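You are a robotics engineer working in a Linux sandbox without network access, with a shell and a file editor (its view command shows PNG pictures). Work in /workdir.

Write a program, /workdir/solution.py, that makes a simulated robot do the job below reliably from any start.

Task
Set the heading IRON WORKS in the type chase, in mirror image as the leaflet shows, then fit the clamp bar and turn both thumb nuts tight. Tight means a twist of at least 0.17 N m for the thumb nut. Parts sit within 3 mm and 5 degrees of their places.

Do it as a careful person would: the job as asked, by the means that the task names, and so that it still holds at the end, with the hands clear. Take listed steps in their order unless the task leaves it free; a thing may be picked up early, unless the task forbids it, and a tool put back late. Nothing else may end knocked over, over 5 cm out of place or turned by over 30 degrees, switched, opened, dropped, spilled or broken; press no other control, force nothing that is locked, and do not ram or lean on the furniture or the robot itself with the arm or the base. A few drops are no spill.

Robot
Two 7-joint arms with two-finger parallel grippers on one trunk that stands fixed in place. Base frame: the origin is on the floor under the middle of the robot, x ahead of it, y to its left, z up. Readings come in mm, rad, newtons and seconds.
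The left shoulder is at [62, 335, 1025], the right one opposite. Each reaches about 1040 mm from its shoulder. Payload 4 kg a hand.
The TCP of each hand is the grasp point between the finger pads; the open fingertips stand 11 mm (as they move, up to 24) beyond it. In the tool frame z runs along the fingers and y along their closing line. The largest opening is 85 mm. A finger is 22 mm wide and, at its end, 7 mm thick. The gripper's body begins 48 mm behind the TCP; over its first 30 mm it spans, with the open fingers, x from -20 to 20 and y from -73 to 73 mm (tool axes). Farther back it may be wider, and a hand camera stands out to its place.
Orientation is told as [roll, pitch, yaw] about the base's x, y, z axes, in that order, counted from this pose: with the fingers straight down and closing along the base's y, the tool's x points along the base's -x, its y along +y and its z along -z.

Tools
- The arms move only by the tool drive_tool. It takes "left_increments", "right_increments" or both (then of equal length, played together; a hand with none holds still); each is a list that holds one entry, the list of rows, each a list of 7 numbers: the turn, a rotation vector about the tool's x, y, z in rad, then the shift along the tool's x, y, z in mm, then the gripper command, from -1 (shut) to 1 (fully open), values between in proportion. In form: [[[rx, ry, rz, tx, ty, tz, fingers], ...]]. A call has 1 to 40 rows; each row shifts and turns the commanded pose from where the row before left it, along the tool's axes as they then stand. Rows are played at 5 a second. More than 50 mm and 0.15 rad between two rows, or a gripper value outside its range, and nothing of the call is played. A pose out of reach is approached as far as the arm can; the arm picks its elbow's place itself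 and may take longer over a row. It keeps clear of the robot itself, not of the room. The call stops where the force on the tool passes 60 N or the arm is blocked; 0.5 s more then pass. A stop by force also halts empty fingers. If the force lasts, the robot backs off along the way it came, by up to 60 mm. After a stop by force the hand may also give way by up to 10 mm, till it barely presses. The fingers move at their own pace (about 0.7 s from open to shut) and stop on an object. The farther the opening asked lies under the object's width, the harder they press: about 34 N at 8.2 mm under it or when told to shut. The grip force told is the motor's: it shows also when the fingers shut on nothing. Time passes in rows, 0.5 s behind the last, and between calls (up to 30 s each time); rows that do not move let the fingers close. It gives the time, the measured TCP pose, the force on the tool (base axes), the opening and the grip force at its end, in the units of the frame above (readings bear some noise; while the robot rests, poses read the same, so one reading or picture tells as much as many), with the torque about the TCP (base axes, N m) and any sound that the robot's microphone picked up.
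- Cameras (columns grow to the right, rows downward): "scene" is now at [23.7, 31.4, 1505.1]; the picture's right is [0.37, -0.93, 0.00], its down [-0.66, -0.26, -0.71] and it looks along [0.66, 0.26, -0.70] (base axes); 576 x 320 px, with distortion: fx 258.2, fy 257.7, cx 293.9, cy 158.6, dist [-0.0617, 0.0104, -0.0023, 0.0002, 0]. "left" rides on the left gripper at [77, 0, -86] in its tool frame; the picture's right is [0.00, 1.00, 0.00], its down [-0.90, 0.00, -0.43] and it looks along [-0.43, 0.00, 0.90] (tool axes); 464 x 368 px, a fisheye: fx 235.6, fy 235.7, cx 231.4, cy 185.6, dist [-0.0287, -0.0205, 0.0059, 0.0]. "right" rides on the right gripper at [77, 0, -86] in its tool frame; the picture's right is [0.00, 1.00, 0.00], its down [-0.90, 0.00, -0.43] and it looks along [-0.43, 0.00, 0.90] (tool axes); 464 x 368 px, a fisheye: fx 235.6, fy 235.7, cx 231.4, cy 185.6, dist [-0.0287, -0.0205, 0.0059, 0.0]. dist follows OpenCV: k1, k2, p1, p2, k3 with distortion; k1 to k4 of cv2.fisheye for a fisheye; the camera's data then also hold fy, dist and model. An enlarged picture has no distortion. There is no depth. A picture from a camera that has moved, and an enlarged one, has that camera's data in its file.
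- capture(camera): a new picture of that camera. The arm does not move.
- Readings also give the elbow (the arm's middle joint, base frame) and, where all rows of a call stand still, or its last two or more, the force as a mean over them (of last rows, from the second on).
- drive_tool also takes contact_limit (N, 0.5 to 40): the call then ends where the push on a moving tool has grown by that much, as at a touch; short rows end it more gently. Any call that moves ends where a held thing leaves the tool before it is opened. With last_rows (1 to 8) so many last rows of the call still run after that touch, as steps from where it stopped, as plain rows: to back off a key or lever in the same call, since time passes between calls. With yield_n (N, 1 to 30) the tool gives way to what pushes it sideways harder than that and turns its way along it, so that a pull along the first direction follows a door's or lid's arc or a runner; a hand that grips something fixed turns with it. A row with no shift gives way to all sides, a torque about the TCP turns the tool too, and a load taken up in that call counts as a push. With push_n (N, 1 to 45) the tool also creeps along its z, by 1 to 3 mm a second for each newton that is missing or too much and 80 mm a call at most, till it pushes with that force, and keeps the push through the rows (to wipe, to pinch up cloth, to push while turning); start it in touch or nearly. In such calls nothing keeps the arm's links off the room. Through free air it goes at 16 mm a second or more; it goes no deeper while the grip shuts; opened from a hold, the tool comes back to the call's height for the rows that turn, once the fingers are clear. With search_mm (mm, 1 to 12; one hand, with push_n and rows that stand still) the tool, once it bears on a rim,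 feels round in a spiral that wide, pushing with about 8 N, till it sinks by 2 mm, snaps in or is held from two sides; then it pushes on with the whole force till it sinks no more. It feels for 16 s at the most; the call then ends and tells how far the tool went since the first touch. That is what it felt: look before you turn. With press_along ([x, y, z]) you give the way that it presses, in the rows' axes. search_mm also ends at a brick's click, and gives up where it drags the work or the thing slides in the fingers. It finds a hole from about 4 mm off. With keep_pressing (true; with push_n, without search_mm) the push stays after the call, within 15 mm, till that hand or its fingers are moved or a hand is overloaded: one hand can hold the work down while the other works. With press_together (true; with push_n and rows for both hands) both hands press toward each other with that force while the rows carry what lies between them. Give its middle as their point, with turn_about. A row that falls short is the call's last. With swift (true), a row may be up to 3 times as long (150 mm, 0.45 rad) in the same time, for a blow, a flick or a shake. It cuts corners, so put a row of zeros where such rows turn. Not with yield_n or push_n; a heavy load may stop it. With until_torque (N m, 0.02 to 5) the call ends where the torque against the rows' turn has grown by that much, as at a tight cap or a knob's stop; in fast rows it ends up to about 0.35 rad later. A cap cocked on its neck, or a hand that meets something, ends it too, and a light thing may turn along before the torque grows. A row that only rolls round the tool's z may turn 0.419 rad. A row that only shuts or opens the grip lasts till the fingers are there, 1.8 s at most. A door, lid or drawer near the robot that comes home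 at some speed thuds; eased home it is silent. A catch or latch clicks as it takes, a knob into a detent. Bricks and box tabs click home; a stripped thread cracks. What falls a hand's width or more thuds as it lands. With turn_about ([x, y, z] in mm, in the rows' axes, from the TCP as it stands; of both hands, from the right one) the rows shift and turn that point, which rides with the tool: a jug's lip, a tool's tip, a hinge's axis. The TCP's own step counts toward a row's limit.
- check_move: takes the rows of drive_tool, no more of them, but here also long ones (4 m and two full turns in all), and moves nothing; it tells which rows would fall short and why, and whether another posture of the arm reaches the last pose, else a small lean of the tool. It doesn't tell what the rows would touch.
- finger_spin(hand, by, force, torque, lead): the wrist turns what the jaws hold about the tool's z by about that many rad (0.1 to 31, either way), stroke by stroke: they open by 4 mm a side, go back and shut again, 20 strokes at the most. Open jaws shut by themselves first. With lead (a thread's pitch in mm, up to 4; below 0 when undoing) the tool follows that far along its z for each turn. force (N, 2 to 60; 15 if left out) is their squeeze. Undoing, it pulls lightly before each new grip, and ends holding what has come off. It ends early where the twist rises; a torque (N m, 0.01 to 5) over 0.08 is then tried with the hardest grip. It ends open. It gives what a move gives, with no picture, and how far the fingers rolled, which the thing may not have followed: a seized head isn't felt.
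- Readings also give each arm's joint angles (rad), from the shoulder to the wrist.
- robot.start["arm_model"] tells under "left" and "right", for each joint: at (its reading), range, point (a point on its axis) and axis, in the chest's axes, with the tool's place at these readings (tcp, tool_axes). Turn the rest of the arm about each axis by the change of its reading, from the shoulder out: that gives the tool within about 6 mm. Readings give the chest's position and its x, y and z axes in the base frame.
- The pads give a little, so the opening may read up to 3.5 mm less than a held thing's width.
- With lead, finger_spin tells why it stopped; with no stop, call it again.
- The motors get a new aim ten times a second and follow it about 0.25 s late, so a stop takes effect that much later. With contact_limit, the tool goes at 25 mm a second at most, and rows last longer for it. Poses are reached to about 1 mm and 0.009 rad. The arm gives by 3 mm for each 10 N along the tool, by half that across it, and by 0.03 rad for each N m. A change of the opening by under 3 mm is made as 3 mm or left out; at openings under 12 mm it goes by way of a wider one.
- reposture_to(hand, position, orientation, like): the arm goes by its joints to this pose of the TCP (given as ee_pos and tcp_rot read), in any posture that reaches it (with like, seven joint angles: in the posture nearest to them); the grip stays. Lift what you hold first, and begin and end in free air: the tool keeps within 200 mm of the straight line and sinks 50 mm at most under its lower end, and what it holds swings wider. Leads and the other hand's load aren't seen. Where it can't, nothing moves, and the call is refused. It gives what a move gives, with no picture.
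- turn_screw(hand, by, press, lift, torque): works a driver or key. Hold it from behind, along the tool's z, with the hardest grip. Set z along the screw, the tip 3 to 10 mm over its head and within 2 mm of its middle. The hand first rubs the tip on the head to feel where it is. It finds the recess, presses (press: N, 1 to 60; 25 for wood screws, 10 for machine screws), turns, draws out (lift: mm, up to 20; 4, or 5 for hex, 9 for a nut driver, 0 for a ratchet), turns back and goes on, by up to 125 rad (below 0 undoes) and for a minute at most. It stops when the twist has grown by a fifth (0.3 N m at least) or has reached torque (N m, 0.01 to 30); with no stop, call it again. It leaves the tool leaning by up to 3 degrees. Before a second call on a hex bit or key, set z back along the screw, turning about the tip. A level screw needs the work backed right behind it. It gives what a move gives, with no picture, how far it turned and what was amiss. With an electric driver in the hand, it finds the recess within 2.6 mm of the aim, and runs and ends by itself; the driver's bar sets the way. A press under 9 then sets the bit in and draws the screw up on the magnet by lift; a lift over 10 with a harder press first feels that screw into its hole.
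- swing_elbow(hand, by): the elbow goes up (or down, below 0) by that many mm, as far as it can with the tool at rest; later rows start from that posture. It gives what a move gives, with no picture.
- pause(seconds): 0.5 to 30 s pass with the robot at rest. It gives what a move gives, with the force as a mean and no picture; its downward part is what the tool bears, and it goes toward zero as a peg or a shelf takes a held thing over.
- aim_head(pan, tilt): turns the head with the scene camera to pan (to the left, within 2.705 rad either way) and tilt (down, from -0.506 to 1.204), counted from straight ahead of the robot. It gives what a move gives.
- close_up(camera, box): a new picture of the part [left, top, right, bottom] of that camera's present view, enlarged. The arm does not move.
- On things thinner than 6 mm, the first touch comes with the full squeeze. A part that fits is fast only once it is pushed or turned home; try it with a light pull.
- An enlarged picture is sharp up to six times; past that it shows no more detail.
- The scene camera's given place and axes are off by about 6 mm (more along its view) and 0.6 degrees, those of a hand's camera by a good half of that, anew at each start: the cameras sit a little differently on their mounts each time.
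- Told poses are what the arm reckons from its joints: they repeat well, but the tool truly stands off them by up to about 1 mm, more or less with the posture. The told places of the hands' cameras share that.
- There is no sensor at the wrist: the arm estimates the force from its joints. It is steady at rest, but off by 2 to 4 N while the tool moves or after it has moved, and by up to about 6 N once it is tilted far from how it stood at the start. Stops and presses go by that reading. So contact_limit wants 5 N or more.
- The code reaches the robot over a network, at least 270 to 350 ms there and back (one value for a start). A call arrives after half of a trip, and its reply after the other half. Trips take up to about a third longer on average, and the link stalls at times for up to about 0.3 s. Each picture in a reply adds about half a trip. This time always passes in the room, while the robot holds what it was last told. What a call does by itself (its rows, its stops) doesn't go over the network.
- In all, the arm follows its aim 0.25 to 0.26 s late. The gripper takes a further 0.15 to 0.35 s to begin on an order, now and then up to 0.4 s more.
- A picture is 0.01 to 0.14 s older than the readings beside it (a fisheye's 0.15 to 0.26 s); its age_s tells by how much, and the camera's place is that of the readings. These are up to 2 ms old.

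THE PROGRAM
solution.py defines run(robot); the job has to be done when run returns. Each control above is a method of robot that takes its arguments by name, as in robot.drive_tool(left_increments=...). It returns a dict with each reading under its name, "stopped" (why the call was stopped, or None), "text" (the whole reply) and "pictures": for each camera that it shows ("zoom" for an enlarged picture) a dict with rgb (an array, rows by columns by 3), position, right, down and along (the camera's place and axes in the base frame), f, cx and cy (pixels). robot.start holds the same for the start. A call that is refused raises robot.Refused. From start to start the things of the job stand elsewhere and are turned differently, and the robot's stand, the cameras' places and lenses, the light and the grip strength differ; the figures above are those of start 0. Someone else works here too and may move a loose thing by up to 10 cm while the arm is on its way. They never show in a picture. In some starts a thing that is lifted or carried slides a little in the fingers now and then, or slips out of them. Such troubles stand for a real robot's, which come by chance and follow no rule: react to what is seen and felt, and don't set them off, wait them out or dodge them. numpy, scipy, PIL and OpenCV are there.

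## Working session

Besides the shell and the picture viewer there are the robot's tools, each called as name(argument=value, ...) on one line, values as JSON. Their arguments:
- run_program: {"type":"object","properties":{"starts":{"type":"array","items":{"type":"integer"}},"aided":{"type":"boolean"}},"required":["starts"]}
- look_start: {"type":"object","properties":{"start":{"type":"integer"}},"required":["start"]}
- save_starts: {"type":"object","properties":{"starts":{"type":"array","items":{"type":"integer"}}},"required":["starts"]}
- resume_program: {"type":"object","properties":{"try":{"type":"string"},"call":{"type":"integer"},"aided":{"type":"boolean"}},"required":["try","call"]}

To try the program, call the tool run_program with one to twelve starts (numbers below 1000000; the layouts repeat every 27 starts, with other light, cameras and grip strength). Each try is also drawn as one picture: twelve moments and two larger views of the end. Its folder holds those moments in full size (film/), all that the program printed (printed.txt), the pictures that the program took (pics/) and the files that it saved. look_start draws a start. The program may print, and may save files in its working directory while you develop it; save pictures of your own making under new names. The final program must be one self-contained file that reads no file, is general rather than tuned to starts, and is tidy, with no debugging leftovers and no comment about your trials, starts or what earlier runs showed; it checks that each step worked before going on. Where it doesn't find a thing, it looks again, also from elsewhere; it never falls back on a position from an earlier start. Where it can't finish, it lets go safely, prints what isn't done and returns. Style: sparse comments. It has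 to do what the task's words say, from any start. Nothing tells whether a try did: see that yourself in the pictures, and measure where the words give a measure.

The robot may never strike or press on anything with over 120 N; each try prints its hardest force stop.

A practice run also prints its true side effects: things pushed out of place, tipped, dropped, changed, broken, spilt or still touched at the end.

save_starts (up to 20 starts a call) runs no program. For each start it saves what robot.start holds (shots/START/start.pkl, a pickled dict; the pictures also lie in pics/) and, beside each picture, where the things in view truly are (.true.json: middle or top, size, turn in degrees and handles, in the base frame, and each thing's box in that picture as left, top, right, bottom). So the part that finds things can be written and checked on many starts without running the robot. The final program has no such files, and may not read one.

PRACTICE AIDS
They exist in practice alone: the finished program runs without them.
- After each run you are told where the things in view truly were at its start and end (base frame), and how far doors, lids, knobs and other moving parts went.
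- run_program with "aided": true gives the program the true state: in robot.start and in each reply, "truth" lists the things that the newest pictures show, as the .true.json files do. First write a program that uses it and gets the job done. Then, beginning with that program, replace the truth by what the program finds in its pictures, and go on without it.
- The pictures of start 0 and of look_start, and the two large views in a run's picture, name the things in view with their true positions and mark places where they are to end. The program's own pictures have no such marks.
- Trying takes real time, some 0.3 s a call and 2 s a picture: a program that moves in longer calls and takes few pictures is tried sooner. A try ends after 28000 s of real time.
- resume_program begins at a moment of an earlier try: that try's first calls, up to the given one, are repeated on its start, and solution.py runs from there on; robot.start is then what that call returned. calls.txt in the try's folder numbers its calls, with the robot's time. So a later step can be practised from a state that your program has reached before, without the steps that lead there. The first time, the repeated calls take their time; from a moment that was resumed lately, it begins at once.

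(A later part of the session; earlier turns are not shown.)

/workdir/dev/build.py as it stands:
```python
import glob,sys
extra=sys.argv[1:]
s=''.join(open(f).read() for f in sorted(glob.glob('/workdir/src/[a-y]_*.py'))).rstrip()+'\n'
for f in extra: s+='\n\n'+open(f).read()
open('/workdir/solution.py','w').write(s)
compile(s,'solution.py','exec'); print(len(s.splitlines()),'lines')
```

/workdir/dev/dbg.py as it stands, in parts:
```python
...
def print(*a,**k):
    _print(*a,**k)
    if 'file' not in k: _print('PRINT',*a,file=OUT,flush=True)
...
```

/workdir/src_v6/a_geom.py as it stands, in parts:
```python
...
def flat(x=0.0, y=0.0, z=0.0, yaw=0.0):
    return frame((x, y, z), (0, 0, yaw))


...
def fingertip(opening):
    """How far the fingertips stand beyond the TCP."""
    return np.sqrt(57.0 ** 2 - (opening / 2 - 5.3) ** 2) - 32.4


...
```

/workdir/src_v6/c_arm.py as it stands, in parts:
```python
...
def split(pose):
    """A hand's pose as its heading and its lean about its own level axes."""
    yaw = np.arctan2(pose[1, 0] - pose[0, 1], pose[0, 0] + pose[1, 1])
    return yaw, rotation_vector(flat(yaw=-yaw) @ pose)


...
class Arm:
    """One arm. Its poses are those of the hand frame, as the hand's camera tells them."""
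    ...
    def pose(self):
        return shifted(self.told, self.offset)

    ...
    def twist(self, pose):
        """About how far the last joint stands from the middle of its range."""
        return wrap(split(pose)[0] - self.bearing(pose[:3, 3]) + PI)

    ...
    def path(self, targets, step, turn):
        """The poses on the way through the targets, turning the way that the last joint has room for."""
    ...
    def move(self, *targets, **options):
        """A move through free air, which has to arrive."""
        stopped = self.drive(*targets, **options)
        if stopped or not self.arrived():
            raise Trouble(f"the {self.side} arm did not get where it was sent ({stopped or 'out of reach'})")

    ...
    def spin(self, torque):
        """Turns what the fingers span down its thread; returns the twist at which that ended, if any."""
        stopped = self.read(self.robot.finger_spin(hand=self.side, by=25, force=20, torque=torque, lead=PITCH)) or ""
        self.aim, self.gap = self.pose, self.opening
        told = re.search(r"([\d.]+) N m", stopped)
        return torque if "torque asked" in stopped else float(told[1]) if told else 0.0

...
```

run_program(starts=[201,203], aided=true)

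```text
start 201: the program ran to its end; ended at 162 s after 86 calls; force stops 0; side effects: none; picture: runs/032_start201/film.png
truly, at the start (base frame, mm): type chase middle [725.0, 237.0, 755.0], turned -21.0 degrees; spacing block middle [634.0, 23.0, 749.0], turned -2.0 degrees; letter i block middle [549.0, 367.0, 752.0], turned 163.0 degrees; letter r block middle [572.0, 196.0, 752.0], turned 147.0 degrees; letter o block middle [685.0, -183.0, 752.0], turned -105.0 degrees; letter n block middle [707.0, 422.0, 752.0], turned -161.0 degrees; spacing block middle [724.0, 367.0, 749.0], turned 178.0 degrees; letter w block middle [619.0, -138.0, 752.0], turned 174.0 degrees; letter o block middle [512.0, 230.0, 752.0], turned -130.0 degrees; letter r block middle [701.0, 79.0, 752.0], turned -162.0 degrees; letter k block middle [581.0, -5.0, 752.0], turned -24.0 degrees; letter s block middle [734.0, 641.0, 752.0], turned 166.0 degrees; clamp bar middle [726.0, -58.0, 745.0], turned 33.0 degrees; thumb nut middle [642.0, 112.0, 746.0], turned 149.0 degrees; thumb nut middle [813.0, -103.0, 746.0], turned 143.0 degrees
truly, at the end (base frame, mm): type chase middle [725.0, 237.0, 755.0], turned -21.0 degrees; spacing block middle [634.0, 23.0, 749.0], turned -2.0 degrees; letter i block middle [549.0, 367.0, 752.0], turned 163.0 degrees; letter r block middle [572.0, 196.0, 752.0], turned 147.0 degrees; letter o block middle [685.0, -183.0, 752.0], turned -105.0 degrees; letter n block middle [707.0, 422.0, 752.0], turned -161.0 degrees; spacing block middle [724.0, 367.0, 749.0], turned 178.0 degrees; letter w block middle [619.0, -138.0, 752.0], turned 174.0 degrees; letter o block middle [512.0, 230.0, 752.0], turned -130.0 degrees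; letter r block middle [701.0, 79.0, 752.0], turned -162.0 degrees; letter k block middle [581.0, -5.0, 752.0], turned -24.0 degrees; letter s block middle [734.0, 641.0, 752.0], turned 166.0 degrees; clamp bar middle [726.0, -58.0, 745.0], turned 33.0 degrees; thumb nut middle [642.0, 112.0, 746.0], turned 149.0 degrees; thumb nut middle [813.0, -103.0, 746.0], turned 143.0 degrees; slide leaflet middle [956.0, 25.0, 873.0], turned 90.0 degrees
spacer in line 1: the left arm did not get where it was sent (out of reach); trying again
spacer in line 1: the left arm did not get where it was sent (out of reach); trying again
spacer in line 1: the left arm did not get where it was sent (out of reach); trying again
spacer in line 1: the left arm did not get where it was sent (out of reach); trying again
spacer in line 1: the left arm did not get where it was sent (out of reach); trying again
spacer in line 1: the left arm did not get where it was sent (out of reach); trying again
spacer in line 1: the left arm did not get where it was sent (out of reach); trying again
spacer in line 1: the left arm did not get where it was sent (out of reach); trying again
spacer in line 1: the left arm did not get where it was sent (out of reach); trying again
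spacer in line 1: the left arm did not get where it was sent (out of reach); trying again
the left arm did not get where it was sent (out of reach)
Not done: spacer in line 1, I in line 1, R in line 1, O in line 1, N in line 1, spacer in line 1, W in line 2, O in line 2, R in line 2, K in line 2, S in line 2, clamp bar, thumb nut 1, thumb nut 2

start 203: the program ran to its end; ended at 1663 s after 537 calls; force stops 0; side effects: none; picture: runs/032_start203/film.png
truly, at the start (base frame, mm): type chase middle [732.0, 186.0, 755.0], turned 98.0 degrees; spacing block middle [698.0, 394.0, 749.0], turned 129.0 degrees; letter i block middle [634.0, 640.0, 752.0], turned 172.0 degrees; letter r block middle [574.0, 315.0, 752.0], turned 52.0 degrees; letter o block middle [544.0, 98.0, 752.0], turned -97.0 degrees; letter n block middle [628.0, 336.0, 752.0], turned 92.0 degrees; spacing block middle [787.0, 448.0, 749.0], turned 24.0 degrees; letter w block middle [611.0, 251.0, 752.0], turned -47.0 degrees; letter o block middle [559.0, 494.0, 752.0], turned 157.0 degrees; letter r block middle [623.0, 459.0, 752.0], turned -142.0 degrees; letter k block middle [583.0, 180.0, 752.0], turned -44.0 degrees; letter s block middle [675.0, 612.0, 752.0], turned 156.0 degrees; clamp bar middle [749.0, -146.0, 745.0], turned 21.0 degrees; thumb nut middle [714.0, -38.0, 746.0], turned 135.0 degrees; thumb nut middle [587.0, 1.0, 746.0], turned 22.0 degrees; letter e block middle [690.0, 560.0, 752.0], turned -90.0 degrees
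truly, at the end (base frame, mm): type chase middle [708.0, 199.0, 755.0], turned 98.0 degrees; spacing block middle [675.0, 271.0, 759.0], turned 98.0 degrees; letter i block middle [677.0, 255.0, 762.0], turned 98.0 degrees; letter r block middle [679.0, 238.0, 762.0], turned 98.0 degrees; letter o block middle [724.0, 238.0, 762.0], turned -82.0 degrees; letter n block middle [686.0, 187.0, 762.0], turned 98.0 degrees; spacing block middle [689.0, 164.0, 759.0], turned 98.0 degrees; letter w block middle [720.0, 269.0, 762.0], turned 98.0 degrees; letter o block middle [682.0, 214.0, 762.0], turned 98.0 degrees; letter r block middle [728.0, 215.0, 762.0], turned 98.0 degrees; letter k block middle [731.0, 192.0, 762.0], turned 98.0 degrees; letter s block middle [734.0, 170.0, 762.0], turned 98.0 degrees; clamp bar middle [717.0, 133.0, 755.0], turned 98.0 degrees; thumb nut middle [747.0, 129.0, 766.0], turned 96.0 degrees; thumb nut middle [688.0, 121.0, 766.0], turned -43.0 degrees; chalk pack middle [670.0, -515.0, 750.0], turned 0.0 degrees
spacer in line 1: the fingers did not close on it; trying again
clamp bar: it slipped out of the fingers; trying again
clamp bar: it slipped out of the fingers; trying again
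clamp bar: it slipped out of the fingers; trying again
clamp bar: the fingers have no room to grip it; trying again
clamp bar: the fingers did not close on it; trying again
clamp bar: the fingers did not close on it; trying again
clamp bar: the fingers did not close on it; trying again
clamp bar: the fingers have no room to grip it; trying again
thumb nut 1: it slipped out of the fingers; trying again
All is set and tight.
```

```bash
cd /workdir; f=runs/032_start201/trace.txt; n=$(grep -n "NOT ARR" $f | head -1 | cut -d: -f1); head -n $((n+75)) $f | grep -v "^right\|^chest\|^head\|ft_\|finger_force" | cut -c1-230
```

```text
1 park<use<go<face r t 6.9 [391.5, -503.0, 1060.2] F [0.1, -1.3, -2.0] op 85.3 q7 0.0 
2 go<face<sweep<survey l t 14.0 [662.4, 607.9, 1029.5] F [1.8, -1.1, -0.5] op 85.3 q7 -0.3 
3 pic 0 sweep<survey
4 go<face<sweep<survey l t 17.0 [659.0, 414.9, 1029.5] F [-0.2, -0.4, -0.6] op 85.3 q7 -0.3 
5 pic 1 sweep<survey
6 go<face<sweep<survey l t 20.0 [659.5, 223.9, 1028.7] F [1.0, -1.2, -0.3] op 85.3 q7 -0.3 
7 pic 2 sweep<survey
8 go<face<sweep<survey l t 23.1 [662.5, 32.5, 1028.9] F [0.4, -0.9, -1.0] op 85.3 q7 -0.5 
9 pic 3 sweep<survey
10 go<face<sweep<survey l t 25.3 [663.5, 2.5, 1028.9] F [0.5, -2.1, -1.9] op 85.3 q7 -0.6 
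NOT ARRIVED aim [ 659.32 -154.84 1027.88] (np.float64(2.454736919474316), array([-0.  ,  0.47,  0.  ])) pose [ 663.2     4.15 1029.01] (np.float64(2.641963773774052), array([0.01, 0.45, 0.  ])) slack 30.94005192974555 twist 0.0 0.
clock: 25.3
left hand out of reach, approached as far as the arm can: row 2 (row 2: joint 1 at its end (1 is at the shoulder); short by 33.0 mm and 0.035 rad)
left joints allow a turn about the tool's z of: [3.665, -2.443]
PRINT spacer in line 1: the left arm did not get where it was sent (out of reach); trying again
11 go<face<sweep<survey l t 30.5 [550.2, 708.2, 1017.1] F [-0.1, -2.6, -0.3] op 85.3 q7 -1.4 
12 pic 4 sweep<survey
13 go<face<sweep<survey l t 33.4 [565.3, 532.8, 1015.7] F [1.4, -1.7, 0.6] op 85.3 q7 -1.5 
14 pic 5 sweep<survey
15 go<face<sweep<survey l t 36.2 [588.1, 354.5, 1014.9] F [0.8, -2.3, -0.3] op 85.3 q7 -1.5 
16 pic 6 sweep<survey
17 go<face<sweep<survey l t 39.2 [615.1, 167.1, 1014.3] F [0.9, -0.9, -2.1] op 85.3 q7 -1.5 
18 pic 7 sweep<survey
19 go<face<sweep<survey l t 42.0 [637.7, -21.4, 1015.0] F [-1.3, -3.0, -0.3] op 85.3 q7 -1.4 
NOT ARRIVED aim [ 636.97  -27.98 1015.63] (np.float64(-2.9733854949626677), array([0.33, 0.3 , 0.  ])) pose [ 637.1   -19.97 1015.09] (np.float64(-2.9641117575174065), array([ 0.32,  0.3 , -0.  ])) slack 55.01881633685625 twist 0.
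clock: 42.0
left hand out of reach, approached as far as the arm can: row 6 (row 6: joint 1 at its end (1 is at the shoulder); short by 8.0 mm and 0.017 rad)
left joints allow a turn about the tool's z of: [4.363, -1.571]
PRINT spacer in line 1: the left arm did not get where it was sent (out of reach); trying again
20 go<face<sweep<survey l t 46.1 [683.3, 467.9, 1011.4] F [1.7, -3.3, -0.8] op 85.3 q7 -0.0 
21 pic 8 sweep<survey
22 go<face<sweep<survey l t 49.1 [659.3, 281.5, 1012.2] F [0.2, -2.2, -0.7] op 85.3 q7 -0.1 
23 pic 9 sweep<survey
24 go<face<sweep<survey l t 52.0 [639.1, 102.7, 1012.9] F [1.6, -1.7, -0.4] op 85.3 q7 -0.0 
25 pic 10 sweep<survey
26 go<face<sweep<survey l t 54.4 [633.0, -2.5, 1014.1] F [-0.2, -1.6, -0.8] op 85.3 q7 0.1 
NOT ARRIVED aim [ 628.01  -73.17 1013.65] (np.float64(1.724360030437777), array([-0.34,  0.27,  0.  ])) pose [ 632.84   -1.06 1014.23] (np.float64(1.8293098474155234), array([-0.34,  0.28,  0.  ])) slack 58.216501777242726 twist -
clock: 54.4
left hand out of reach, approached as far as the arm can: row 4 (row 4: joint 1 at its end (1 is at the shoulder); short by 37.0 mm and 0.052 rad)
```

```bash
cd /workdir; f=runs/032_start203/trace.txt; grep -n "NOT ARR\|PRINT\|LOCATE\|LOSE" $f | cut -c1-200; grep -n "spin" $f | cut -c1-250
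```

```text
66:LOSE ('spacer', 699.3, 395.2, 749.5, 'up', 0.0, 0.0, 1.0, 'yaw', 129, 'q', 0.92)
67:PRINT spacer in line 1: the fingers did not close on it; trying again
382:LOSE ('bar', 688.4, -62.2, 790.6, 'up', 0.0, -0.0, 1.0, 'yaw', 20, 'q', 0.79)
385:PRINT clamp bar: it slipped out of the fingers; trying again
395:LOCATE bar ('bar', 724.1, -100.6, 745.0, 'up', 0.0, 0.0, 1.0, 'yaw', 18, 'q', 0.89)
405:LOSE ('bar', 614.4, 40.7, 790.5, 'up', -0.0, -0.0, 1.0, 'yaw', 18, 'q', 0.8)
408:PRINT clamp bar: it slipped out of the fingers; trying again
418:LOCATE bar ('bar', 636.8, 17.5, 745.0, 'up', 0.0, 0.0, 1.0, 'yaw', 9, 'q', 0.84)
457:LOSE ('bar', 708.6, 133.9, 789.7, 'up', -0.0, 0.0, 1.0, 'yaw', 98, 'q', 0.82)
460:PRINT clamp bar: it slipped out of the fingers; trying again
470:LOCATE bar ('bar', 718.6, 75.3, 745.0, 'up', 0.0, 0.0, 1.0, 'yaw', 99, 'q', 0.86)
488:LOSE ('bar', 718.6, 75.3, 745.0, 'up', 0.0, 0.0, 1.0, 'yaw', 99, 'q', 0.86)
495:PRINT clamp bar: the fingers have no room to grip it; trying again
505:LOCATE bar ('bar', 696.5, 72.0, 745.0, 'up', 0.0, 0.0, 1.0, 'yaw', 99, 'q', 0.88)
530:LOSE ('bar', 696.3, 72.7, 745.0, 'up', 0.0, 0.0, 1.0, 'yaw', 101, 'q', 0.63)
531:PRINT clamp bar: the fingers did not close on it; trying again
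560:LOSE ('bar', 695.9, 72.9, 745.0, 'up', 0.0, 0.0, 1.0, 'yaw', 98, 'q', 0.79)
561:PRINT clamp bar: the fingers did not close on it; trying again
573:LOCATE bar ('bar', 698.0, 75.1, 745.0, 'up', 0.0, 0.0, 1.0, 'yaw', 97, 'q', 0.92)
599:LOSE ('bar', 698.0, 73.7, 745.0, 'up', 0.0, 0.0, 1.0, 'yaw', 97, 'q', 0.78)
600:PRINT clamp bar: the fingers did not close on it; trying again
612:LOCATE bar ('bar', 700.0, 75.8, 745.0, 'up', 0.0, 0.0, 1.0, 'yaw', 97, 'q', 0.86)
630:LOSE ('bar', 700.0, 75.8, 745.0, 'up', 0.0, 0.0, 1.0, 'yaw', 97, 'q', 0.86)
636:PRINT clamp bar: the fingers have no room to grip it; trying again
646:LOCATE bar ('bar', 677.2, 72.2, 745.0, 'up', 0.0, 0.0, 1.0, 'yaw', 98, 'q', 0.89)
711:LOSE ('nut', 619.3, 42.0, 790.5, 'up', -0.0, 0.0, 1.0, 'yaw', 86, 'q', 0.85)
714:PRINT thumb nut 1: it slipped out of the fingers; trying again
723:LOCATE nut ('nut', 589.4, 4.4, 746.0, 'up', 0.0, 0.0, 1.0, 'yaw', 0, 'q', 1.0)
1025:PRINT All is set and tight.
748:484 spin<_s<run_down<fit_nut l t 1243.8 [679.3, 120.9, 790.7] F [1.7, -0.6, -0.7] op 35.6 q7 2.8  fingers rolled=15.708 strokes=6
775:487 spin<_s<run_down<fit_nut l t 1320.4 [679.3, 121.1, 787.4] F [0.7, -0.1, 1.6] op 35.2 q7 2.1  fingers rolled=17.977 strokes=6
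801:489 spin<_s<run_down<fit_nut l t 1358.0 [679.4, 121.3, 788.9] F [1.0, -0.8, 1.5] op 35.2 q7 0.2 the twist at the wrist rose to the torque asked for fingers rolled=4.067 strokes=4
828:491 spin<_s<run_down<fit_nut l t 1387.5 [679.4, 121.2, 789.7] F [-0.7, 0.5, -0.5] op 35.2 q7 0.2 the twist at the wrist rose to the torque asked for fingers rolled=2.967 strokes=4
886:515 spin<_s<run_down<fit_nut l t 1483.7 [738.3, 128.8, 792.7] F [1.6, 0.3, -2.6] op 35.2 q7 2.7  fingers rolled=15.359 strokes=6
912:517 spin<_s<run_down<fit_nut l t 1557.1 [738.6, 128.8, 785.7] F [0.8, -1.1, -0.2] op 35.2 q7 2.7  fingers rolled=15.708 strokes=6
938:519 spin<_s<run_down<fit_nut l t 1609.2 [738.2, 129.0, 788.8] F [1.8, 1.1, 0.7] op 35.2 q7 -0.6 the twist at the wrist rose to the torque asked for fingers rolled=6.946 strokes=5
965:521 spin<_s<run_down<fit_nut l t 1622.8 [738.9, 129.1, 789.8] F [2.6, -0.9, 1.6] op 35.2 q7 -0.6 the twist at the wrist rose to the torque asked for fingers rolled=0.017 strokes=2
```

```bash
cd /workdir; f=runs/032_start201/trace.txt; grep -A22 "NOT ARR" $f | head -26 | cut -c1-250;  grep "left_joint\|left_elbow\|left_ee_pos" $f | head -12; sed -n 735,775p runs/032_start203/trace.txt | cut -c1-250
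```

```text
NOT ARRIVED aim [ 659.32 -154.84 1027.88] (np.float64(2.454736919474316), array([-0.  ,  0.47,  0.  ])) pose [ 663.2     4.15 1029.01] (np.float64(2.641963773774052), array([0.01, 0.45, 0.  ])) slack 30.94005192974555 twist 0.0 0.003462455999148517
clock: 25.3
left_ee_pos: [663.5, 2.5, 1028.9]
left_tcp_rot: [0.009, 0.445, 2.644]
left_ft_force: [0.5, -2.1, -1.9]
left_ft_torque: [0.22, 0.1, 0.04]
left_opening: 85.3
left_finger_force: 0.1
left_joint angles: [3.06, -0.991, 1.676, 1.168, 1.241, 1.332, -0.607]
left_elbow: [407.8, 345.9, 1261.0]
left hand out of reach, approached as far as the arm can: row 2 (row 2: joint 1 at its end (1 is at the shoulder); short by 33.0 mm and 0.035 rad)
right_ee_pos: [391.5, -503.0, 1060.3]
right_tcp_rot: [-0.004, 0.002, 2.674]
right_ft_force: [-0.2, -1.4, -0.5]
right_ft_torque: [0.31, 0.1, -0.08]
right_opening: 85.3
right_finger_force: 0.0
right_joint angles: [-0.361, 0.157, 0.15, 1.641, -0.028, 1.344, 0.049]
right_elbow: [120.9, -359.0, 1439.9]
left joints allow a turn about the tool's z of: [3.665, -2.443]
chest position: [-0.0, 0.3, 1024.8]
chest axes: [[1.0, 0.0, 0.0], [0.0, 1.0, 0.0], [0.0, 0.0, 1.0]]
head pan, tilt: [0.145, 0.862]
--
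NOT ARRIVED aim [ 636.97  -27.98 1015.63] (np.float64(-2.9733854949626677), array([0.33, 0.3 , 0.  ])) pose [ 637.1   -19.97 1015.09] (np.float64(-2.9641117575174065), array([ 0.32,  0.3 , -0.  ])) slack 55.01881633685625 twist 0.7313289643651983 0.7
clock: 42.0
left_ee_pos: [663.5, 2.5, 1028.9]
left_joint angles: [3.06, -0.991, 1.676, 1.168, 1.241, 1.332, -0.607]
left_elbow: [407.8, 345.9, 1261.0]
left_ee_pos: [637.7, -21.4, 1015.0]
left_joint angles: [3.063, -1.012, 1.646, 1.23, 1.236, 1.307, -1.358]
left_elbow: [412.9, 345.0, 1253.0]
left_ee_pos: [633.0, -2.5, 1014.1]
left_joint angles: [3.058, -1.033, 1.573, 1.302, 1.377, 1.405, 0.054]
left_elbow: [417.9, 348.0, 1246.2]
left_ee_pos: [667.8, 2.9, 1028.6]
left_joint angles: [3.061, -1.03, 1.613, 1.15, 1.3, 1.377, -0.752]
left_elbow: [417.0, 346.0, 1247.0]
476 pick<take l t 1172.5 [589.6, 2.6, 766.3] F [0.0, -1.2, 0.6] op 36.0 q7 -0.6 
477 fingers<pick<take l t 1174.0 [589.7, 2.5, 766.6] F [-0.4, -1.1, 1.1] op 24.0 q7 -0.6 
478 pic 145 look_at_hold<inspect_hold
HOLD nut [-0.84  0.08  0.31] [-0.09  0.08  0.05] q 0.89
HOLD nut [-1.38  0.1   1.04] [-0.11  0.18  0.05] q 0.89
479 carry l t 1177.4 [680.0, 121.4, 811.6] F [1.7, -0.7, 0.2] op 24.0 q7 -0.0 
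480 pic 146 look_at_hold<line_up
HOLD nut [-0.8   0.12  0.85] [-0.13 -0.34  0.05] q 0.87
HOLD nut [-0.8   0.12  0.86] [-0.13 -0.35  0.05] q 0.88
481 pic 147 line_up
CHASE True [699.65 199.48 739.57] 97.4
482 fit_nut l t 1180.4 [679.6, 121.0, 800.7] F [0.6, -1.8, -0.2] op 24.0 q7 -0.0 
483 fit_nut l t 1182.2 [679.8, 121.2, 794.1] F [-0.4, -0.5, 1.2] op 24.0 q7 -0.0 stopped in row 5 (left hand): the force on the tool changed by as much
484 spin<_s<run_down<fit_nut l t 1243.8 [679.3, 120.9, 790.7] F [1.7, -0.6, -0.7] op 35.6 q7 2.8  fingers rolled=15.708 strokes=6
clock: 1243.8
left_ee_pos: [679.3, 120.9, 790.7]
left_tcp_rot: [0.012, -0.007, -0.338]
left_ft_force: [1.7, -0.6, -0.7]
left_mean force: [1.58, -0.66, -0.66]
left_ft_torque: [0.07, 0.29, 0.0]
left_opening: 35.6
left_finger_force: 0.1
left_joint angles: [0.103, 1.141, -0.63, 0.932, 0.621, 1.22, 2.845]
left_elbow: [439.8, 297.0, 1204.1]
right_ee_pos: [391.8, -502.9, 1058.4]
right_tcp_rot: [-0.005, -0.002, 2.672]
right_ft_force: [-2.2, 0.6, -0.3]
right_mean force: [-2.13, 0.56, -0.5]
right_ft_torque: [0.13, -0.33, 0.08]
right_opening: 58.0
right_finger_force: 0.0
right_joint angles: [-0.195, 0.162, 0.351, 1.648, -0.063, 1.344, 0.086]
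right_elbow: [128.0, -348.9, 1440.0]
chest position: [-0.1, 0.1, 1024.7]
chest axes: [[1.0, 0.0, 0.0], [0.0, 1.0, 0.0], [0.0, 0.0, 1.0]]
head pan, tilt: [0.403, 0.997]
fingers rolled: 15.708
strokes: 6
485 span_nut<run_down<fit_nut l t 1252.7 [679.3, 120.4, 790.5] F [1.1, 0.7, -0.8] op 35.6 q7 -2.2 
486 span_nut<run_down<fit_nut l t 1254.9 [679.7, 120.9, 791.0] F [-0.8, -1.5, 0.2] op 35.6 q7 -2.8 
487 spin<_s<run_down<fit_nut l t 1320.4 [679.3, 121.1, 787.4] F [0.7, -0.1, 1.6] op 35.2 q7 2.1  fingers rolled=17.977 strokes=6
```

save_starts(starts=[200,201,202,203,204,205,206,207,208,209,210,211])

```text
shots/200: start.pkl, pics/000_scene.true.json, pics/000_right.true.json, pics/000_left.true.json
shots/201: start.pkl, pics/000_scene.true.json, pics/000_right.true.json, pics/000_left.true.json
shots/202: start.pkl, pics/000_scene.true.json, pics/000_right.true.json, pics/000_left.true.json
shots/203: start.pkl, pics/000_scene.true.json, pics/000_right.true.json, pics/000_left.true.json
shots/204: start.pkl, pics/000_scene.true.json, pics/000_right.true.json, pics/000_left.true.json
shots/205: start.pkl, pics/000_scene.true.json, pics/000_right.true.json, pics/000_left.true.json
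shots/206: start.pkl, pics/000_scene.true.json, pics/000_right.true.json, pics/000_left.true.json
shots/207: start.pkl, pics/000_scene.true.json, pics/000_right.true.json, pics/000_left.true.json
shots/208: start.pkl, pics/000_scene.true.json, pics/000_right.true.json, pics/000_left.true.json
shots/209: start.pkl, pics/000_scene.true.json, pics/000_right.true.json, pics/000_left.true.json
shots/210: start.pkl, pics/000_scene.true.json, pics/000_right.true.json, pics/000_left.true.json
shots/211: start.pkl, pics/000_scene.true.json, pics/000_right.true.json, pics/000_left.true.json
```

```bash
cd /workdir; python - <<'E'
import pickle,glob,numpy as np
np.set_printoptions(precision=2,suppress=True,linewidth=200)
for f in sorted(glob.glob('shots/*/start.pkl'),key=lambda f:int(f.split('/')[1])):
    s=pickle.load(open(f,'rb')); print(f.split('/')[1].rjust(4),np.array(s['left_joint angles']),np.array(s['left_ee_pos']).round(),np.array(s['left_elbow']).round(),'|',np.array(s['right_joint angles']),np.array(s['right_ee_pos']).round())
s=pickle.load(open('shots/0/start.pkl','rb'))
for side in ('left','right'):
    m=s['arm_model'][side]; print(type(m)); print(m)
E
```

```text
   0 [ 0.42  0.65  1.18  1.4  -0.6   1.48 -2.41] [ 536.  438. 1016.] [ 300.  233. 1357.] | [ 0.8   0.4  -0.02  1.49  0.01  1.25  2.32] [ 376.    6. 1006.]
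   1 [-0.05  0.27  0.64  1.45 -0.16  1.48 -2.45] [ 420.  538. 1090.] [ 175.  343. 1430.] | [ 0.88  0.42  0.03  1.31 -0.01  1.41  2.29] [ 374.   38. 1050.]
   2 [-0.12  0.49  0.68  1.36 -0.31  1.4  -2.34] [ 482.  578. 1028.] [ 261.  361. 1393.] | [ 0.82  0.41  0.01  1.49 -0.    1.24  2.33] [ 376.    9. 1001.]
   3 [-0.14  0.41  0.59  1.41 -0.22  1.39 -2.41] [ 462.  561. 1042.] [ 228.  360. 1410.] | [ 0.75  0.3  -0.03  1.36  0.01  1.47  2.37] [ 375.  -23. 1086.]
   4 [ 0.43  0.41  1.01  1.36 -0.35  1.55 -2.6 ] [ 494.  423. 1090.] [ 222.  265. 1408.] | [ 0.78  0.38 -0.02  1.52  0.01  1.24  2.34] [ 376.   -5. 1006.]
   5 [-0.11  0.58  0.64  1.33 -0.34  1.34 -2.4 ] [519. 563. 991.] [ 291.  361. 1375.] | [ 0.84  0.35  0.05  1.38 -0.02  1.41  2.35] [ 377.    0. 1059.]
   6 [ 0.14  0.4   0.64  1.42 -0.23  1.41 -2.64] [ 501.  457. 1048.] [ 226.  314. 1411.] | [ 0.75  0.38 -0.05  1.56  0.02  1.2   2.34] [376. -12. 994.]
   7 [-0.05  0.44  0.61  1.51 -0.26  1.27 -2.44] [ 477.  533. 1000.] [ 243.  346. 1403.] | [ 0.86  0.43  0.01  1.38 -0.    1.33  2.29] [ 374.   35. 1024.]
   8 [ 0.59  0.57  1.22  1.64 -0.55  1.32 -2.43] [491. 403. 986.] [ 258.  209. 1376.] | [ 0.69  0.31 -0.09  1.45  0.03  1.39  2.36] [ 374.  -30. 1060.]
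   9 [-0.11  0.58  0.69  1.24 -0.36  1.44 -2.38] [ 521.  572. 1023.] [ 291.  362. 1375.] | [ 0.81  0.38 -0.02  1.31  0.01  1.45  2.31] [ 376.   16. 1070.]
  10 [ 0.16  0.51  0.81  1.54 -0.38  1.25 -2.43] [497. 494. 981.] [ 267.  305. 1391.] | [ 0.72  0.34 -0.07  1.51  0.02  1.29  2.35] [ 375.  -22. 1027.]
  11 [ 0.07  0.41  0.71  1.53 -0.27  1.3  -2.47] [ 472.  507. 1013.] [ 232.  324. 1409.] | [ 0.89  0.45  0.02  1.35 -0.01  1.34  2.27] [ 373.   48. 1021.]
  12 [ 0.24  0.54  0.92  1.35 -0.42  1.45 -2.49] [ 527.  469. 1035.] [ 275.  284. 1384.] | [-0.1   0.44  0.65  1.34 -0.26  1.45 -2.4 ] [ 475. -562. 1055.]
  13 [-0.15  0.49  0.62  1.36 -0.28  1.38 -2.38] [ 484.  576. 1022.] [ 258.  367. 1394.] | [ 0.66  0.29 -0.12  1.46  0.03  1.4   2.37] [ 374.  -40. 1065.]
  14 [ 0.11  0.41  0.66  1.59 -0.26  1.23 -2.54] [477. 480. 995.] [ 229.  319. 1410.] | [ 0.64  0.32 -0.13  1.57  0.04  1.26  2.36] [ 375.  -40. 1019.]
  15 [ 0.14  0.18  0.63  1.58 -0.11  1.41 -2.63] [ 414.  471. 1077.] [ 141.  326. 1438.] | [ 0.84  0.38  0.02  1.28 -0.01  1.48  2.32] [ 376.   18. 1077.]
  16 [ 0.35  0.52  0.82  1.43 -0.38  1.35 -2.65] [ 536.  403. 1009.] [ 262.  265. 1388.] | [ 0.73  0.35 -0.06  1.53  0.02  1.26  2.35] [ 376.  -20. 1015.]
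  17 [ 0.05  0.47  0.66  1.54 -0.3   1.24 -2.49] [493. 502. 984.] [ 253.  327. 1399.] | [-0.03  0.46  0.66  1.43 -0.28  1.35 -2.45] [ 489. -532. 1020.]
  18 [-0.    0.34  0.77  1.39 -0.23  1.51 -2.39] [ 436.  548. 1089.] [ 204.  338. 1420.] | [ 0.87  0.47 -0.    1.43  0.    1.25  2.27] [373.  45. 990.]
  19 [ 0.46  0.29  1.01  1.52 -0.25  1.46 -2.59] [ 446.  441. 1082.] [ 177.  281. 1426.] | [ 0.3   0.56  1.    1.46 -0.47  1.38 -2.42] [ 515. -468. 1007.]
  20 [ 0.52  0.41  0.89  1.54 -0.32  1.34 -2.73] [ 497.  368. 1026.] [ 213.  252. 1409.] | [-0.01  0.47  0.69  1.45 -0.3   1.33 -2.43] [ 490. -532. 1010.]
  21 [ 0.24  0.51  0.84  1.51 -0.39  1.29 -2.49] [511. 465. 991.] [ 267.  288. 1389.] | [ 0.73  0.32 -0.05  1.45  0.02  1.37  2.36] [ 375.  -25. 1052.]
  22 [ 0.2   0.29  0.56  1.47 -0.15  1.42 -2.78] [ 476.  415. 1069.] [ 184.  311. 1427.] | [ 0.84  0.36  0.05  1.39 -0.02  1.4   2.35] [ 376.    1. 1055.]
  23 [-0.09  0.53  0.64  1.41 -0.31  1.3  -2.4 ] [502. 554. 992.] [ 274.  355. 1386.] | [ 0.83  0.41 -0.01  1.46  0.    1.26  2.31] [ 376.   18. 1006.]
  24 [ 0.55  0.41  1.07  1.49 -0.36  1.46 -2.62] [ 486.  396. 1061.] [ 212.  246. 1408.] | [ 0.36  0.48 -0.39  1.43  0.18  1.27  2.38] [456. -55. 996.]
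  25 [ 0.07  0.29  0.53  1.44 -0.14  1.45 -2.69] [ 465.  458. 1080.] [ 182.  327. 1427.] | [ 0.78  0.37 -0.02  1.46  0.01  1.31  2.33] [ 376.   -3. 1028.]
  26 [ 0.08  0.23  0.64  1.5  -0.13  1.46 -2.58] [ 427.  488. 1090.] [ 158.  329. 1434.] | [ 0.77  0.35 -0.02  1.44  0.01  1.36  2.35] [ 376.  -10. 1046.]
 200 [-0.21  0.46  0.54  1.33 -0.24  1.41 -2.4 ] [ 478.  581. 1038.] [ 245.  376. 1400.] | [ 0.87  0.47 -0.01  1.42  0.    1.26  2.27] [373.  44. 994.]
 201 [ 2.07 -0.71  1.3   1.65  0.68  1.69  2.38] [ 421.  344. 1079.] [ 197.  562. 1348.] | [ 0.09  0.62 -0.62  1.3   0.36  1.32  2.44] [ 531. -113.  985.]
 202 [ 0.74  0.3   1.22  1.64 -0.29  1.4  -2.63] [ 436.  396. 1061.] [ 163.  249. 1425.] | [ 0.76  0.31 -0.01  1.38  0.    1.45  2.37] [ 375.  -22. 1079.]
 203 [ 0.02  0.59  0.76  1.23 -0.4   1.47 -2.45] [ 542.  528. 1028.] [ 298.  332. 1372.] | [ 0.26  0.62 -0.42  1.18  0.25  1.39  2.48] [ 538.  -78. 1003.]
 204 [ 0.18  0.54  0.81  1.42 -0.39  1.34 -2.49] [ 526.  477. 1000.] [ 279.  298. 1383.] | [ 0.52  0.51 -0.2   1.4   0.1   1.24  2.42] [459. -30. 981.]
 205 [ 0.11  0.2   0.47  1.63 -0.09  1.33 -2.77] [ 432.  433. 1052.] [ 146.  327. 1437.] | [ 0.63  0.29 -0.15  1.46  0.04  1.4   2.36] [ 373.  -41. 1066.]
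 206 [-1.03  0.59 -1.65  1.6   0.59  1.59  2.52] [ 420.  346. 1078.] [ 167.  534. 1377.] | [-0.01  0.46  0.68  1.43 -0.29  1.35 -2.44] [ 490. -532. 1020.]
 207 [-0.01  0.54  0.74  1.28 -0.35  1.46 -2.43] [ 518.  539. 1036.] [ 279.  339. 1384.] | [0.83 0.38 0.   1.27 0.   1.49 2.32] [ 376.   15. 1083.]
 208 [-0.14  0.43  0.62  1.39 -0.25  1.4  -2.39] [ 468.  568. 1039.] [ 238.  361. 1405.] | [ 0.24  0.52  0.86  1.47 -0.4   1.33 -2.49] [ 514. -468. 1002.]
 209 [ 0.27  0.35  0.66  1.62 -0.23  1.24 -2.71] [ 480.  414. 1007.] [ 206.  296. 1418.] | [ 0.35  0.48 -0.38  1.46  0.18  1.23  2.39] [456. -62. 986.]
 210 [ 0.04  0.16  0.45  1.55 -0.07  1.44 -2.73] [ 418.  452. 1090.] [ 130.  334. 1440.] | [ 0.77  0.36 -0.05  1.42  0.02  1.36  2.32] [ 376.    1. 1043.]
 211 [-0.11  0.38  0.58  1.42 -0.2   1.41 -2.46] [ 460.  545. 1052.] [ 217.  354. 1415.] | [ 0.74  0.33 -0.05  1.43  0.02  1.38  2.35] [ 376.  -16. 1054.]
<class 'dict'>
{'at': [0.42202, 0.64804, 1.18194, 1.39731, -0.5962, 1.48318, -2.40821], 'range': [[-3.05433, 3.05433], [-2.19911, 2.19911], [-3.05433, 3.05433], [0.03491, 2.53073], [-3.05433, 3.05433], [-2.04204, 2.04204], [-3.05433, 3.05433]], 'point': [[60.0, 330.0, -128.4], [62.2, 334.9, 0.0], [180.7, 288.7, 167.7], [299.8, 232.6, 331.9], [457.3, 367.4, 310.0], [535.8, 437.9, 300.7], [536.0, 437.7, 133.3]], 'axis': [[0.0, 0.0, -1.0], [0.4096, 0.9123, 0.0], [0.5506, -0.2472, 0.7973], [-0.5177, 0.6481, 0.5585], [0.74, 0.6669, -0.0878], [-0.6695, 0.7428, -0.0009], [0.0004, -0.0009, -1.0]], 'slides': [False, False, False, False, False, False, False], 'tcp': [536.1, 437.5, -8.8], 'tool_axes': [[-1.0, -0.0002, -0.0004], [-0.0002, 1.0, -0.0009], [0.0004, -0.0009, -1.0]]}
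<class 'dict'>
{'at': [0.79831, 0.39776, -0.02269, 1.48842, 0.0089, 1.25507, 2.31989], 'range': [[-3.05433, 3.05433], [-2.19911, 2.19911], [-3.05433, 3.05433], [0.03491, 2.53073], [-3.05433, 3.05433], [-2.04204, 2.04204], [-3.05433, 3.05433]], 'point': [[60.0, -330.0, -128.4], [63.9, -333.8, 0.0], [125.3, -279.8, 194.0], [177.5, -217.1, 388.0], [307.8, -67.6, 323.4], [376.2, 6.3, 290.5], [376.0, 6.5, 123.0]], 'axis': [[0.0, 0.0, 1.0], [-0.7161, 0.698, 0.0], [-0.2704, -0.2774, -0.9219], [-0.7306, 0.6828, 0.0088], [-0.6471, -0.6964, 0.3102], [-0.7325, 0.6808, 0.0003], [0.0, -0.0005, 1.0]], 'slides': [False, False, False, False, False, False, False], 'tcp': [376.1, 6.6, -19.0], 'tool_axes': [[-1.0, -0.0003, 0.0], [-0.0003, 1.0, 0.0005], [0.0, 0.0005, -1.0]]}
```

```bash
cd /workdir; cat > dev/x4.py <<'E'
np.set_printoptions(precision=2, suppress=True, linewidth=220)
def show(r): print('\n'.join(l for l in r['text'].split('\n') if not l.startswith(('right','chest','head'))),'\n')
_rd=Arm.read
def _r(self,reply): self.last=reply; return _rd(self,reply)
Arm.read=_r
def run(robot):
    st=dict(robot.start); st['pictures']=dict(left=None,right=None)
    class R:
        start=st; Refused=robot.Refused
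        def __getattr__(s,n): return getattr(robot,n)
    show(st); arm=Arm(R(),'left'); p=arm.pose[:3,3].copy()
    for i in range(2):
        print('SPIN',arm.spin(.3)); show(arm.last)
        t=flat(*p[:2],766+fingertip(24),split(arm.aim)[0]); print('twist',arm.twist(arm.aim),'rows',len(arm.path([t],36,.14)))
        try: arm.move(t)
        except Trouble as e: print(e)
        show(arm.last)
E
python dev/build.py dev/x4.py
```

```text
2096 lines
```

resume_program(try="runs/031_start203", call=316)

```text
start 203: the program ran to its end; ended at 721 s after 4 calls; force stops 0; side effects: type chase is still touched; picture: runs/034_start203/film.png
truly, at the start (base frame, mm): type chase middle [732.0, 186.0, 755.0], turned 98.0 degrees; spacing block middle [698.0, 394.0, 749.0], turned 129.0 degrees; letter i block middle [634.0, 640.0, 752.0], turned 172.0 degrees; letter r block middle [574.0, 315.0, 752.0], turned 52.0 degrees; letter o block middle [544.0, 98.0, 752.0], turned -97.0 degrees; letter n block middle [628.0, 336.0, 752.0], turned 92.0 degrees; spacing block middle [787.0, 448.0, 749.0], turned 24.0 degrees; letter w block middle [611.0, 251.0, 752.0], turned -47.0 degrees; letter o block middle [559.0, 494.0, 752.0], turned 157.0 degrees; letter r block middle [623.0, 459.0, 752.0], turned -142.0 degrees; letter k block middle [583.0, 180.0, 752.0], turned -44.0 degrees; letter s block middle [675.0, 612.0, 752.0], turned 156.0 degrees; clamp bar middle [749.0, -146.0, 745.0], turned 21.0 degrees; thumb nut middle [714.0, -38.0, 746.0], turned 135.0 degrees; thumb nut middle [587.0, 1.0, 746.0], turned 22.0 degrees; letter e block middle [690.0, 560.0, 752.0], turned -90.0 degrees
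truly, at the end (base frame, mm): type chase middle [698.0, 198.0, 755.0], turned 97.0 degrees; spacing block middle [665.0, 271.0, 759.0], turned 97.0 degrees; letter i block middle [667.0, 255.0, 762.0], turned 97.0 degrees; letter r block middle [670.0, 237.0, 762.0], turned 97.0 degrees; letter o block middle [715.0, 238.0, 762.0], turned -83.0 degrees; letter n block middle [676.0, 187.0, 762.0], turned -83.0 degrees; spacing block middle [679.0, 163.0, 759.0], turned 97.0 degrees; letter w block middle [711.0, 268.0, 762.0], turned 97.0 degrees; letter o block middle [673.0, 213.0, 762.0], turned 97.0 degrees; letter r block middle [719.0, 214.0, 762.0], turned 97.0 degrees; letter k block middle [722.0, 191.0, 762.0], turned 97.0 degrees; letter s block middle [724.0, 169.0, 762.0], turned 97.0 degrees; clamp bar middle [706.0, 133.0, 755.0], turned 97.0 degrees; thumb nut middle [714.0, -38.0, 746.0], turned 135.0 degrees; thumb nut middle [717.0, -128.0, 752.0], turned 109.0 degrees; slide leaflet middle [956.0, 25.0, 873.0], turned 90.0 degrees
clock: 661.4
left_ee_pos: [677.9, 120.9, 797.3]
left_tcp_rot: [-0.003, -0.005, 2.805]
left_ft_force: [0.6, 0.1, -1.1]
left_ft_torque: [0.05, 0.12, -0.07]
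left_opening: 24.0
left_finger_force: 35.5
left_joint angles: [0.3, 1.058, -0.07, 0.923, 0.07, 1.168, -0.024]
left_elbow: [412.0, 227.1, 1232.0]
left joints allow a turn about the tool's z of: [3.491, -3.491]
stopped in row 5 (left hand): the force on the tool changed by as much as was asked; the commanded pose now lies on the row's line, as far along as the tool got 

SPIN 0.0
clock: 683.8
left_ee_pos: [678.1, 120.8, 794.5]
left_tcp_rot: [-0.002, -0.004, 2.808]
left_ft_force: [1.0, -1.0, -0.8]
left_mean force: [1.02, -0.94, -0.77]
left_ft_torque: [0.05, 0.2, 0.06]
left_opening: 0.0
left_finger_force: 32.8
left_joint angles: [0.307, 1.059, -0.047, 0.93, 0.045, 1.157, -0.014]
left_elbow: [411.0, 224.0, 1230.9]
fingers rolled: 3.142
strokes: 2
stopped: the grip shut on nothing 

twist 0.0010016786941378086 rows 2
clock: 685.2
left_ee_pos: [678.4, 120.8, 793.7]
left_tcp_rot: [-0.002, -0.002, 2.808]
left_ft_force: [-0.4, -1.2, 4.1]
left_mean force: [-0.46, -1.18, 4.19]
left_ft_torque: [0.15, 0.14, 0.02]
left_opening: 0.0
left_finger_force: 30.8
left_joint angles: [0.307, 1.059, -0.045, 0.932, 0.045, 1.154, -0.014]
left_elbow: [411.0, 224.0, 1230.9]
left joints allow a turn about the tool's z of: [3.491, -3.491] 

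SPIN 0.0
clock: 719.3
left_ee_pos: [677.1, 121.1, 794.0]
left_tcp_rot: [-0.007, 0.0, 2.472]
left_ft_force: [0.5, -1.6, 0.3]
left_mean force: [0.73, -1.4, 1.91]
left_ft_torque: [0.2, 0.12, 0.0]
left_opening: 0.0
left_finger_force: 33.3
left_joint angles: [0.288, 1.054, -0.099, 0.946, 0.101, 1.141, 0.291]
left_elbow: [412.0, 230.9, 1232.9]
fingers rolled: 3.368
strokes: 3
stopped: the grip shut on nothing 

twist -0.334925179705726 rows 2
clock: 720.7
left_ee_pos: [677.9, 120.9, 793.8]
left_tcp_rot: [-0.005, 0.0, 2.471]
left_ft_force: [-2.2, -0.9, 5.3]
left_mean force: [-2.24, -0.87, 5.2]
left_ft_torque: [0.17, 0.28, -0.01]
left_opening: 0.0
left_finger_force: 30.8
left_joint angles: [0.288, 1.058, -0.099, 0.941, 0.099, 1.145, 0.293]
left_elbow: [412.9, 230.9, 1232.2]
left joints allow a turn about the tool's z of: [3.142, -3.84]
```

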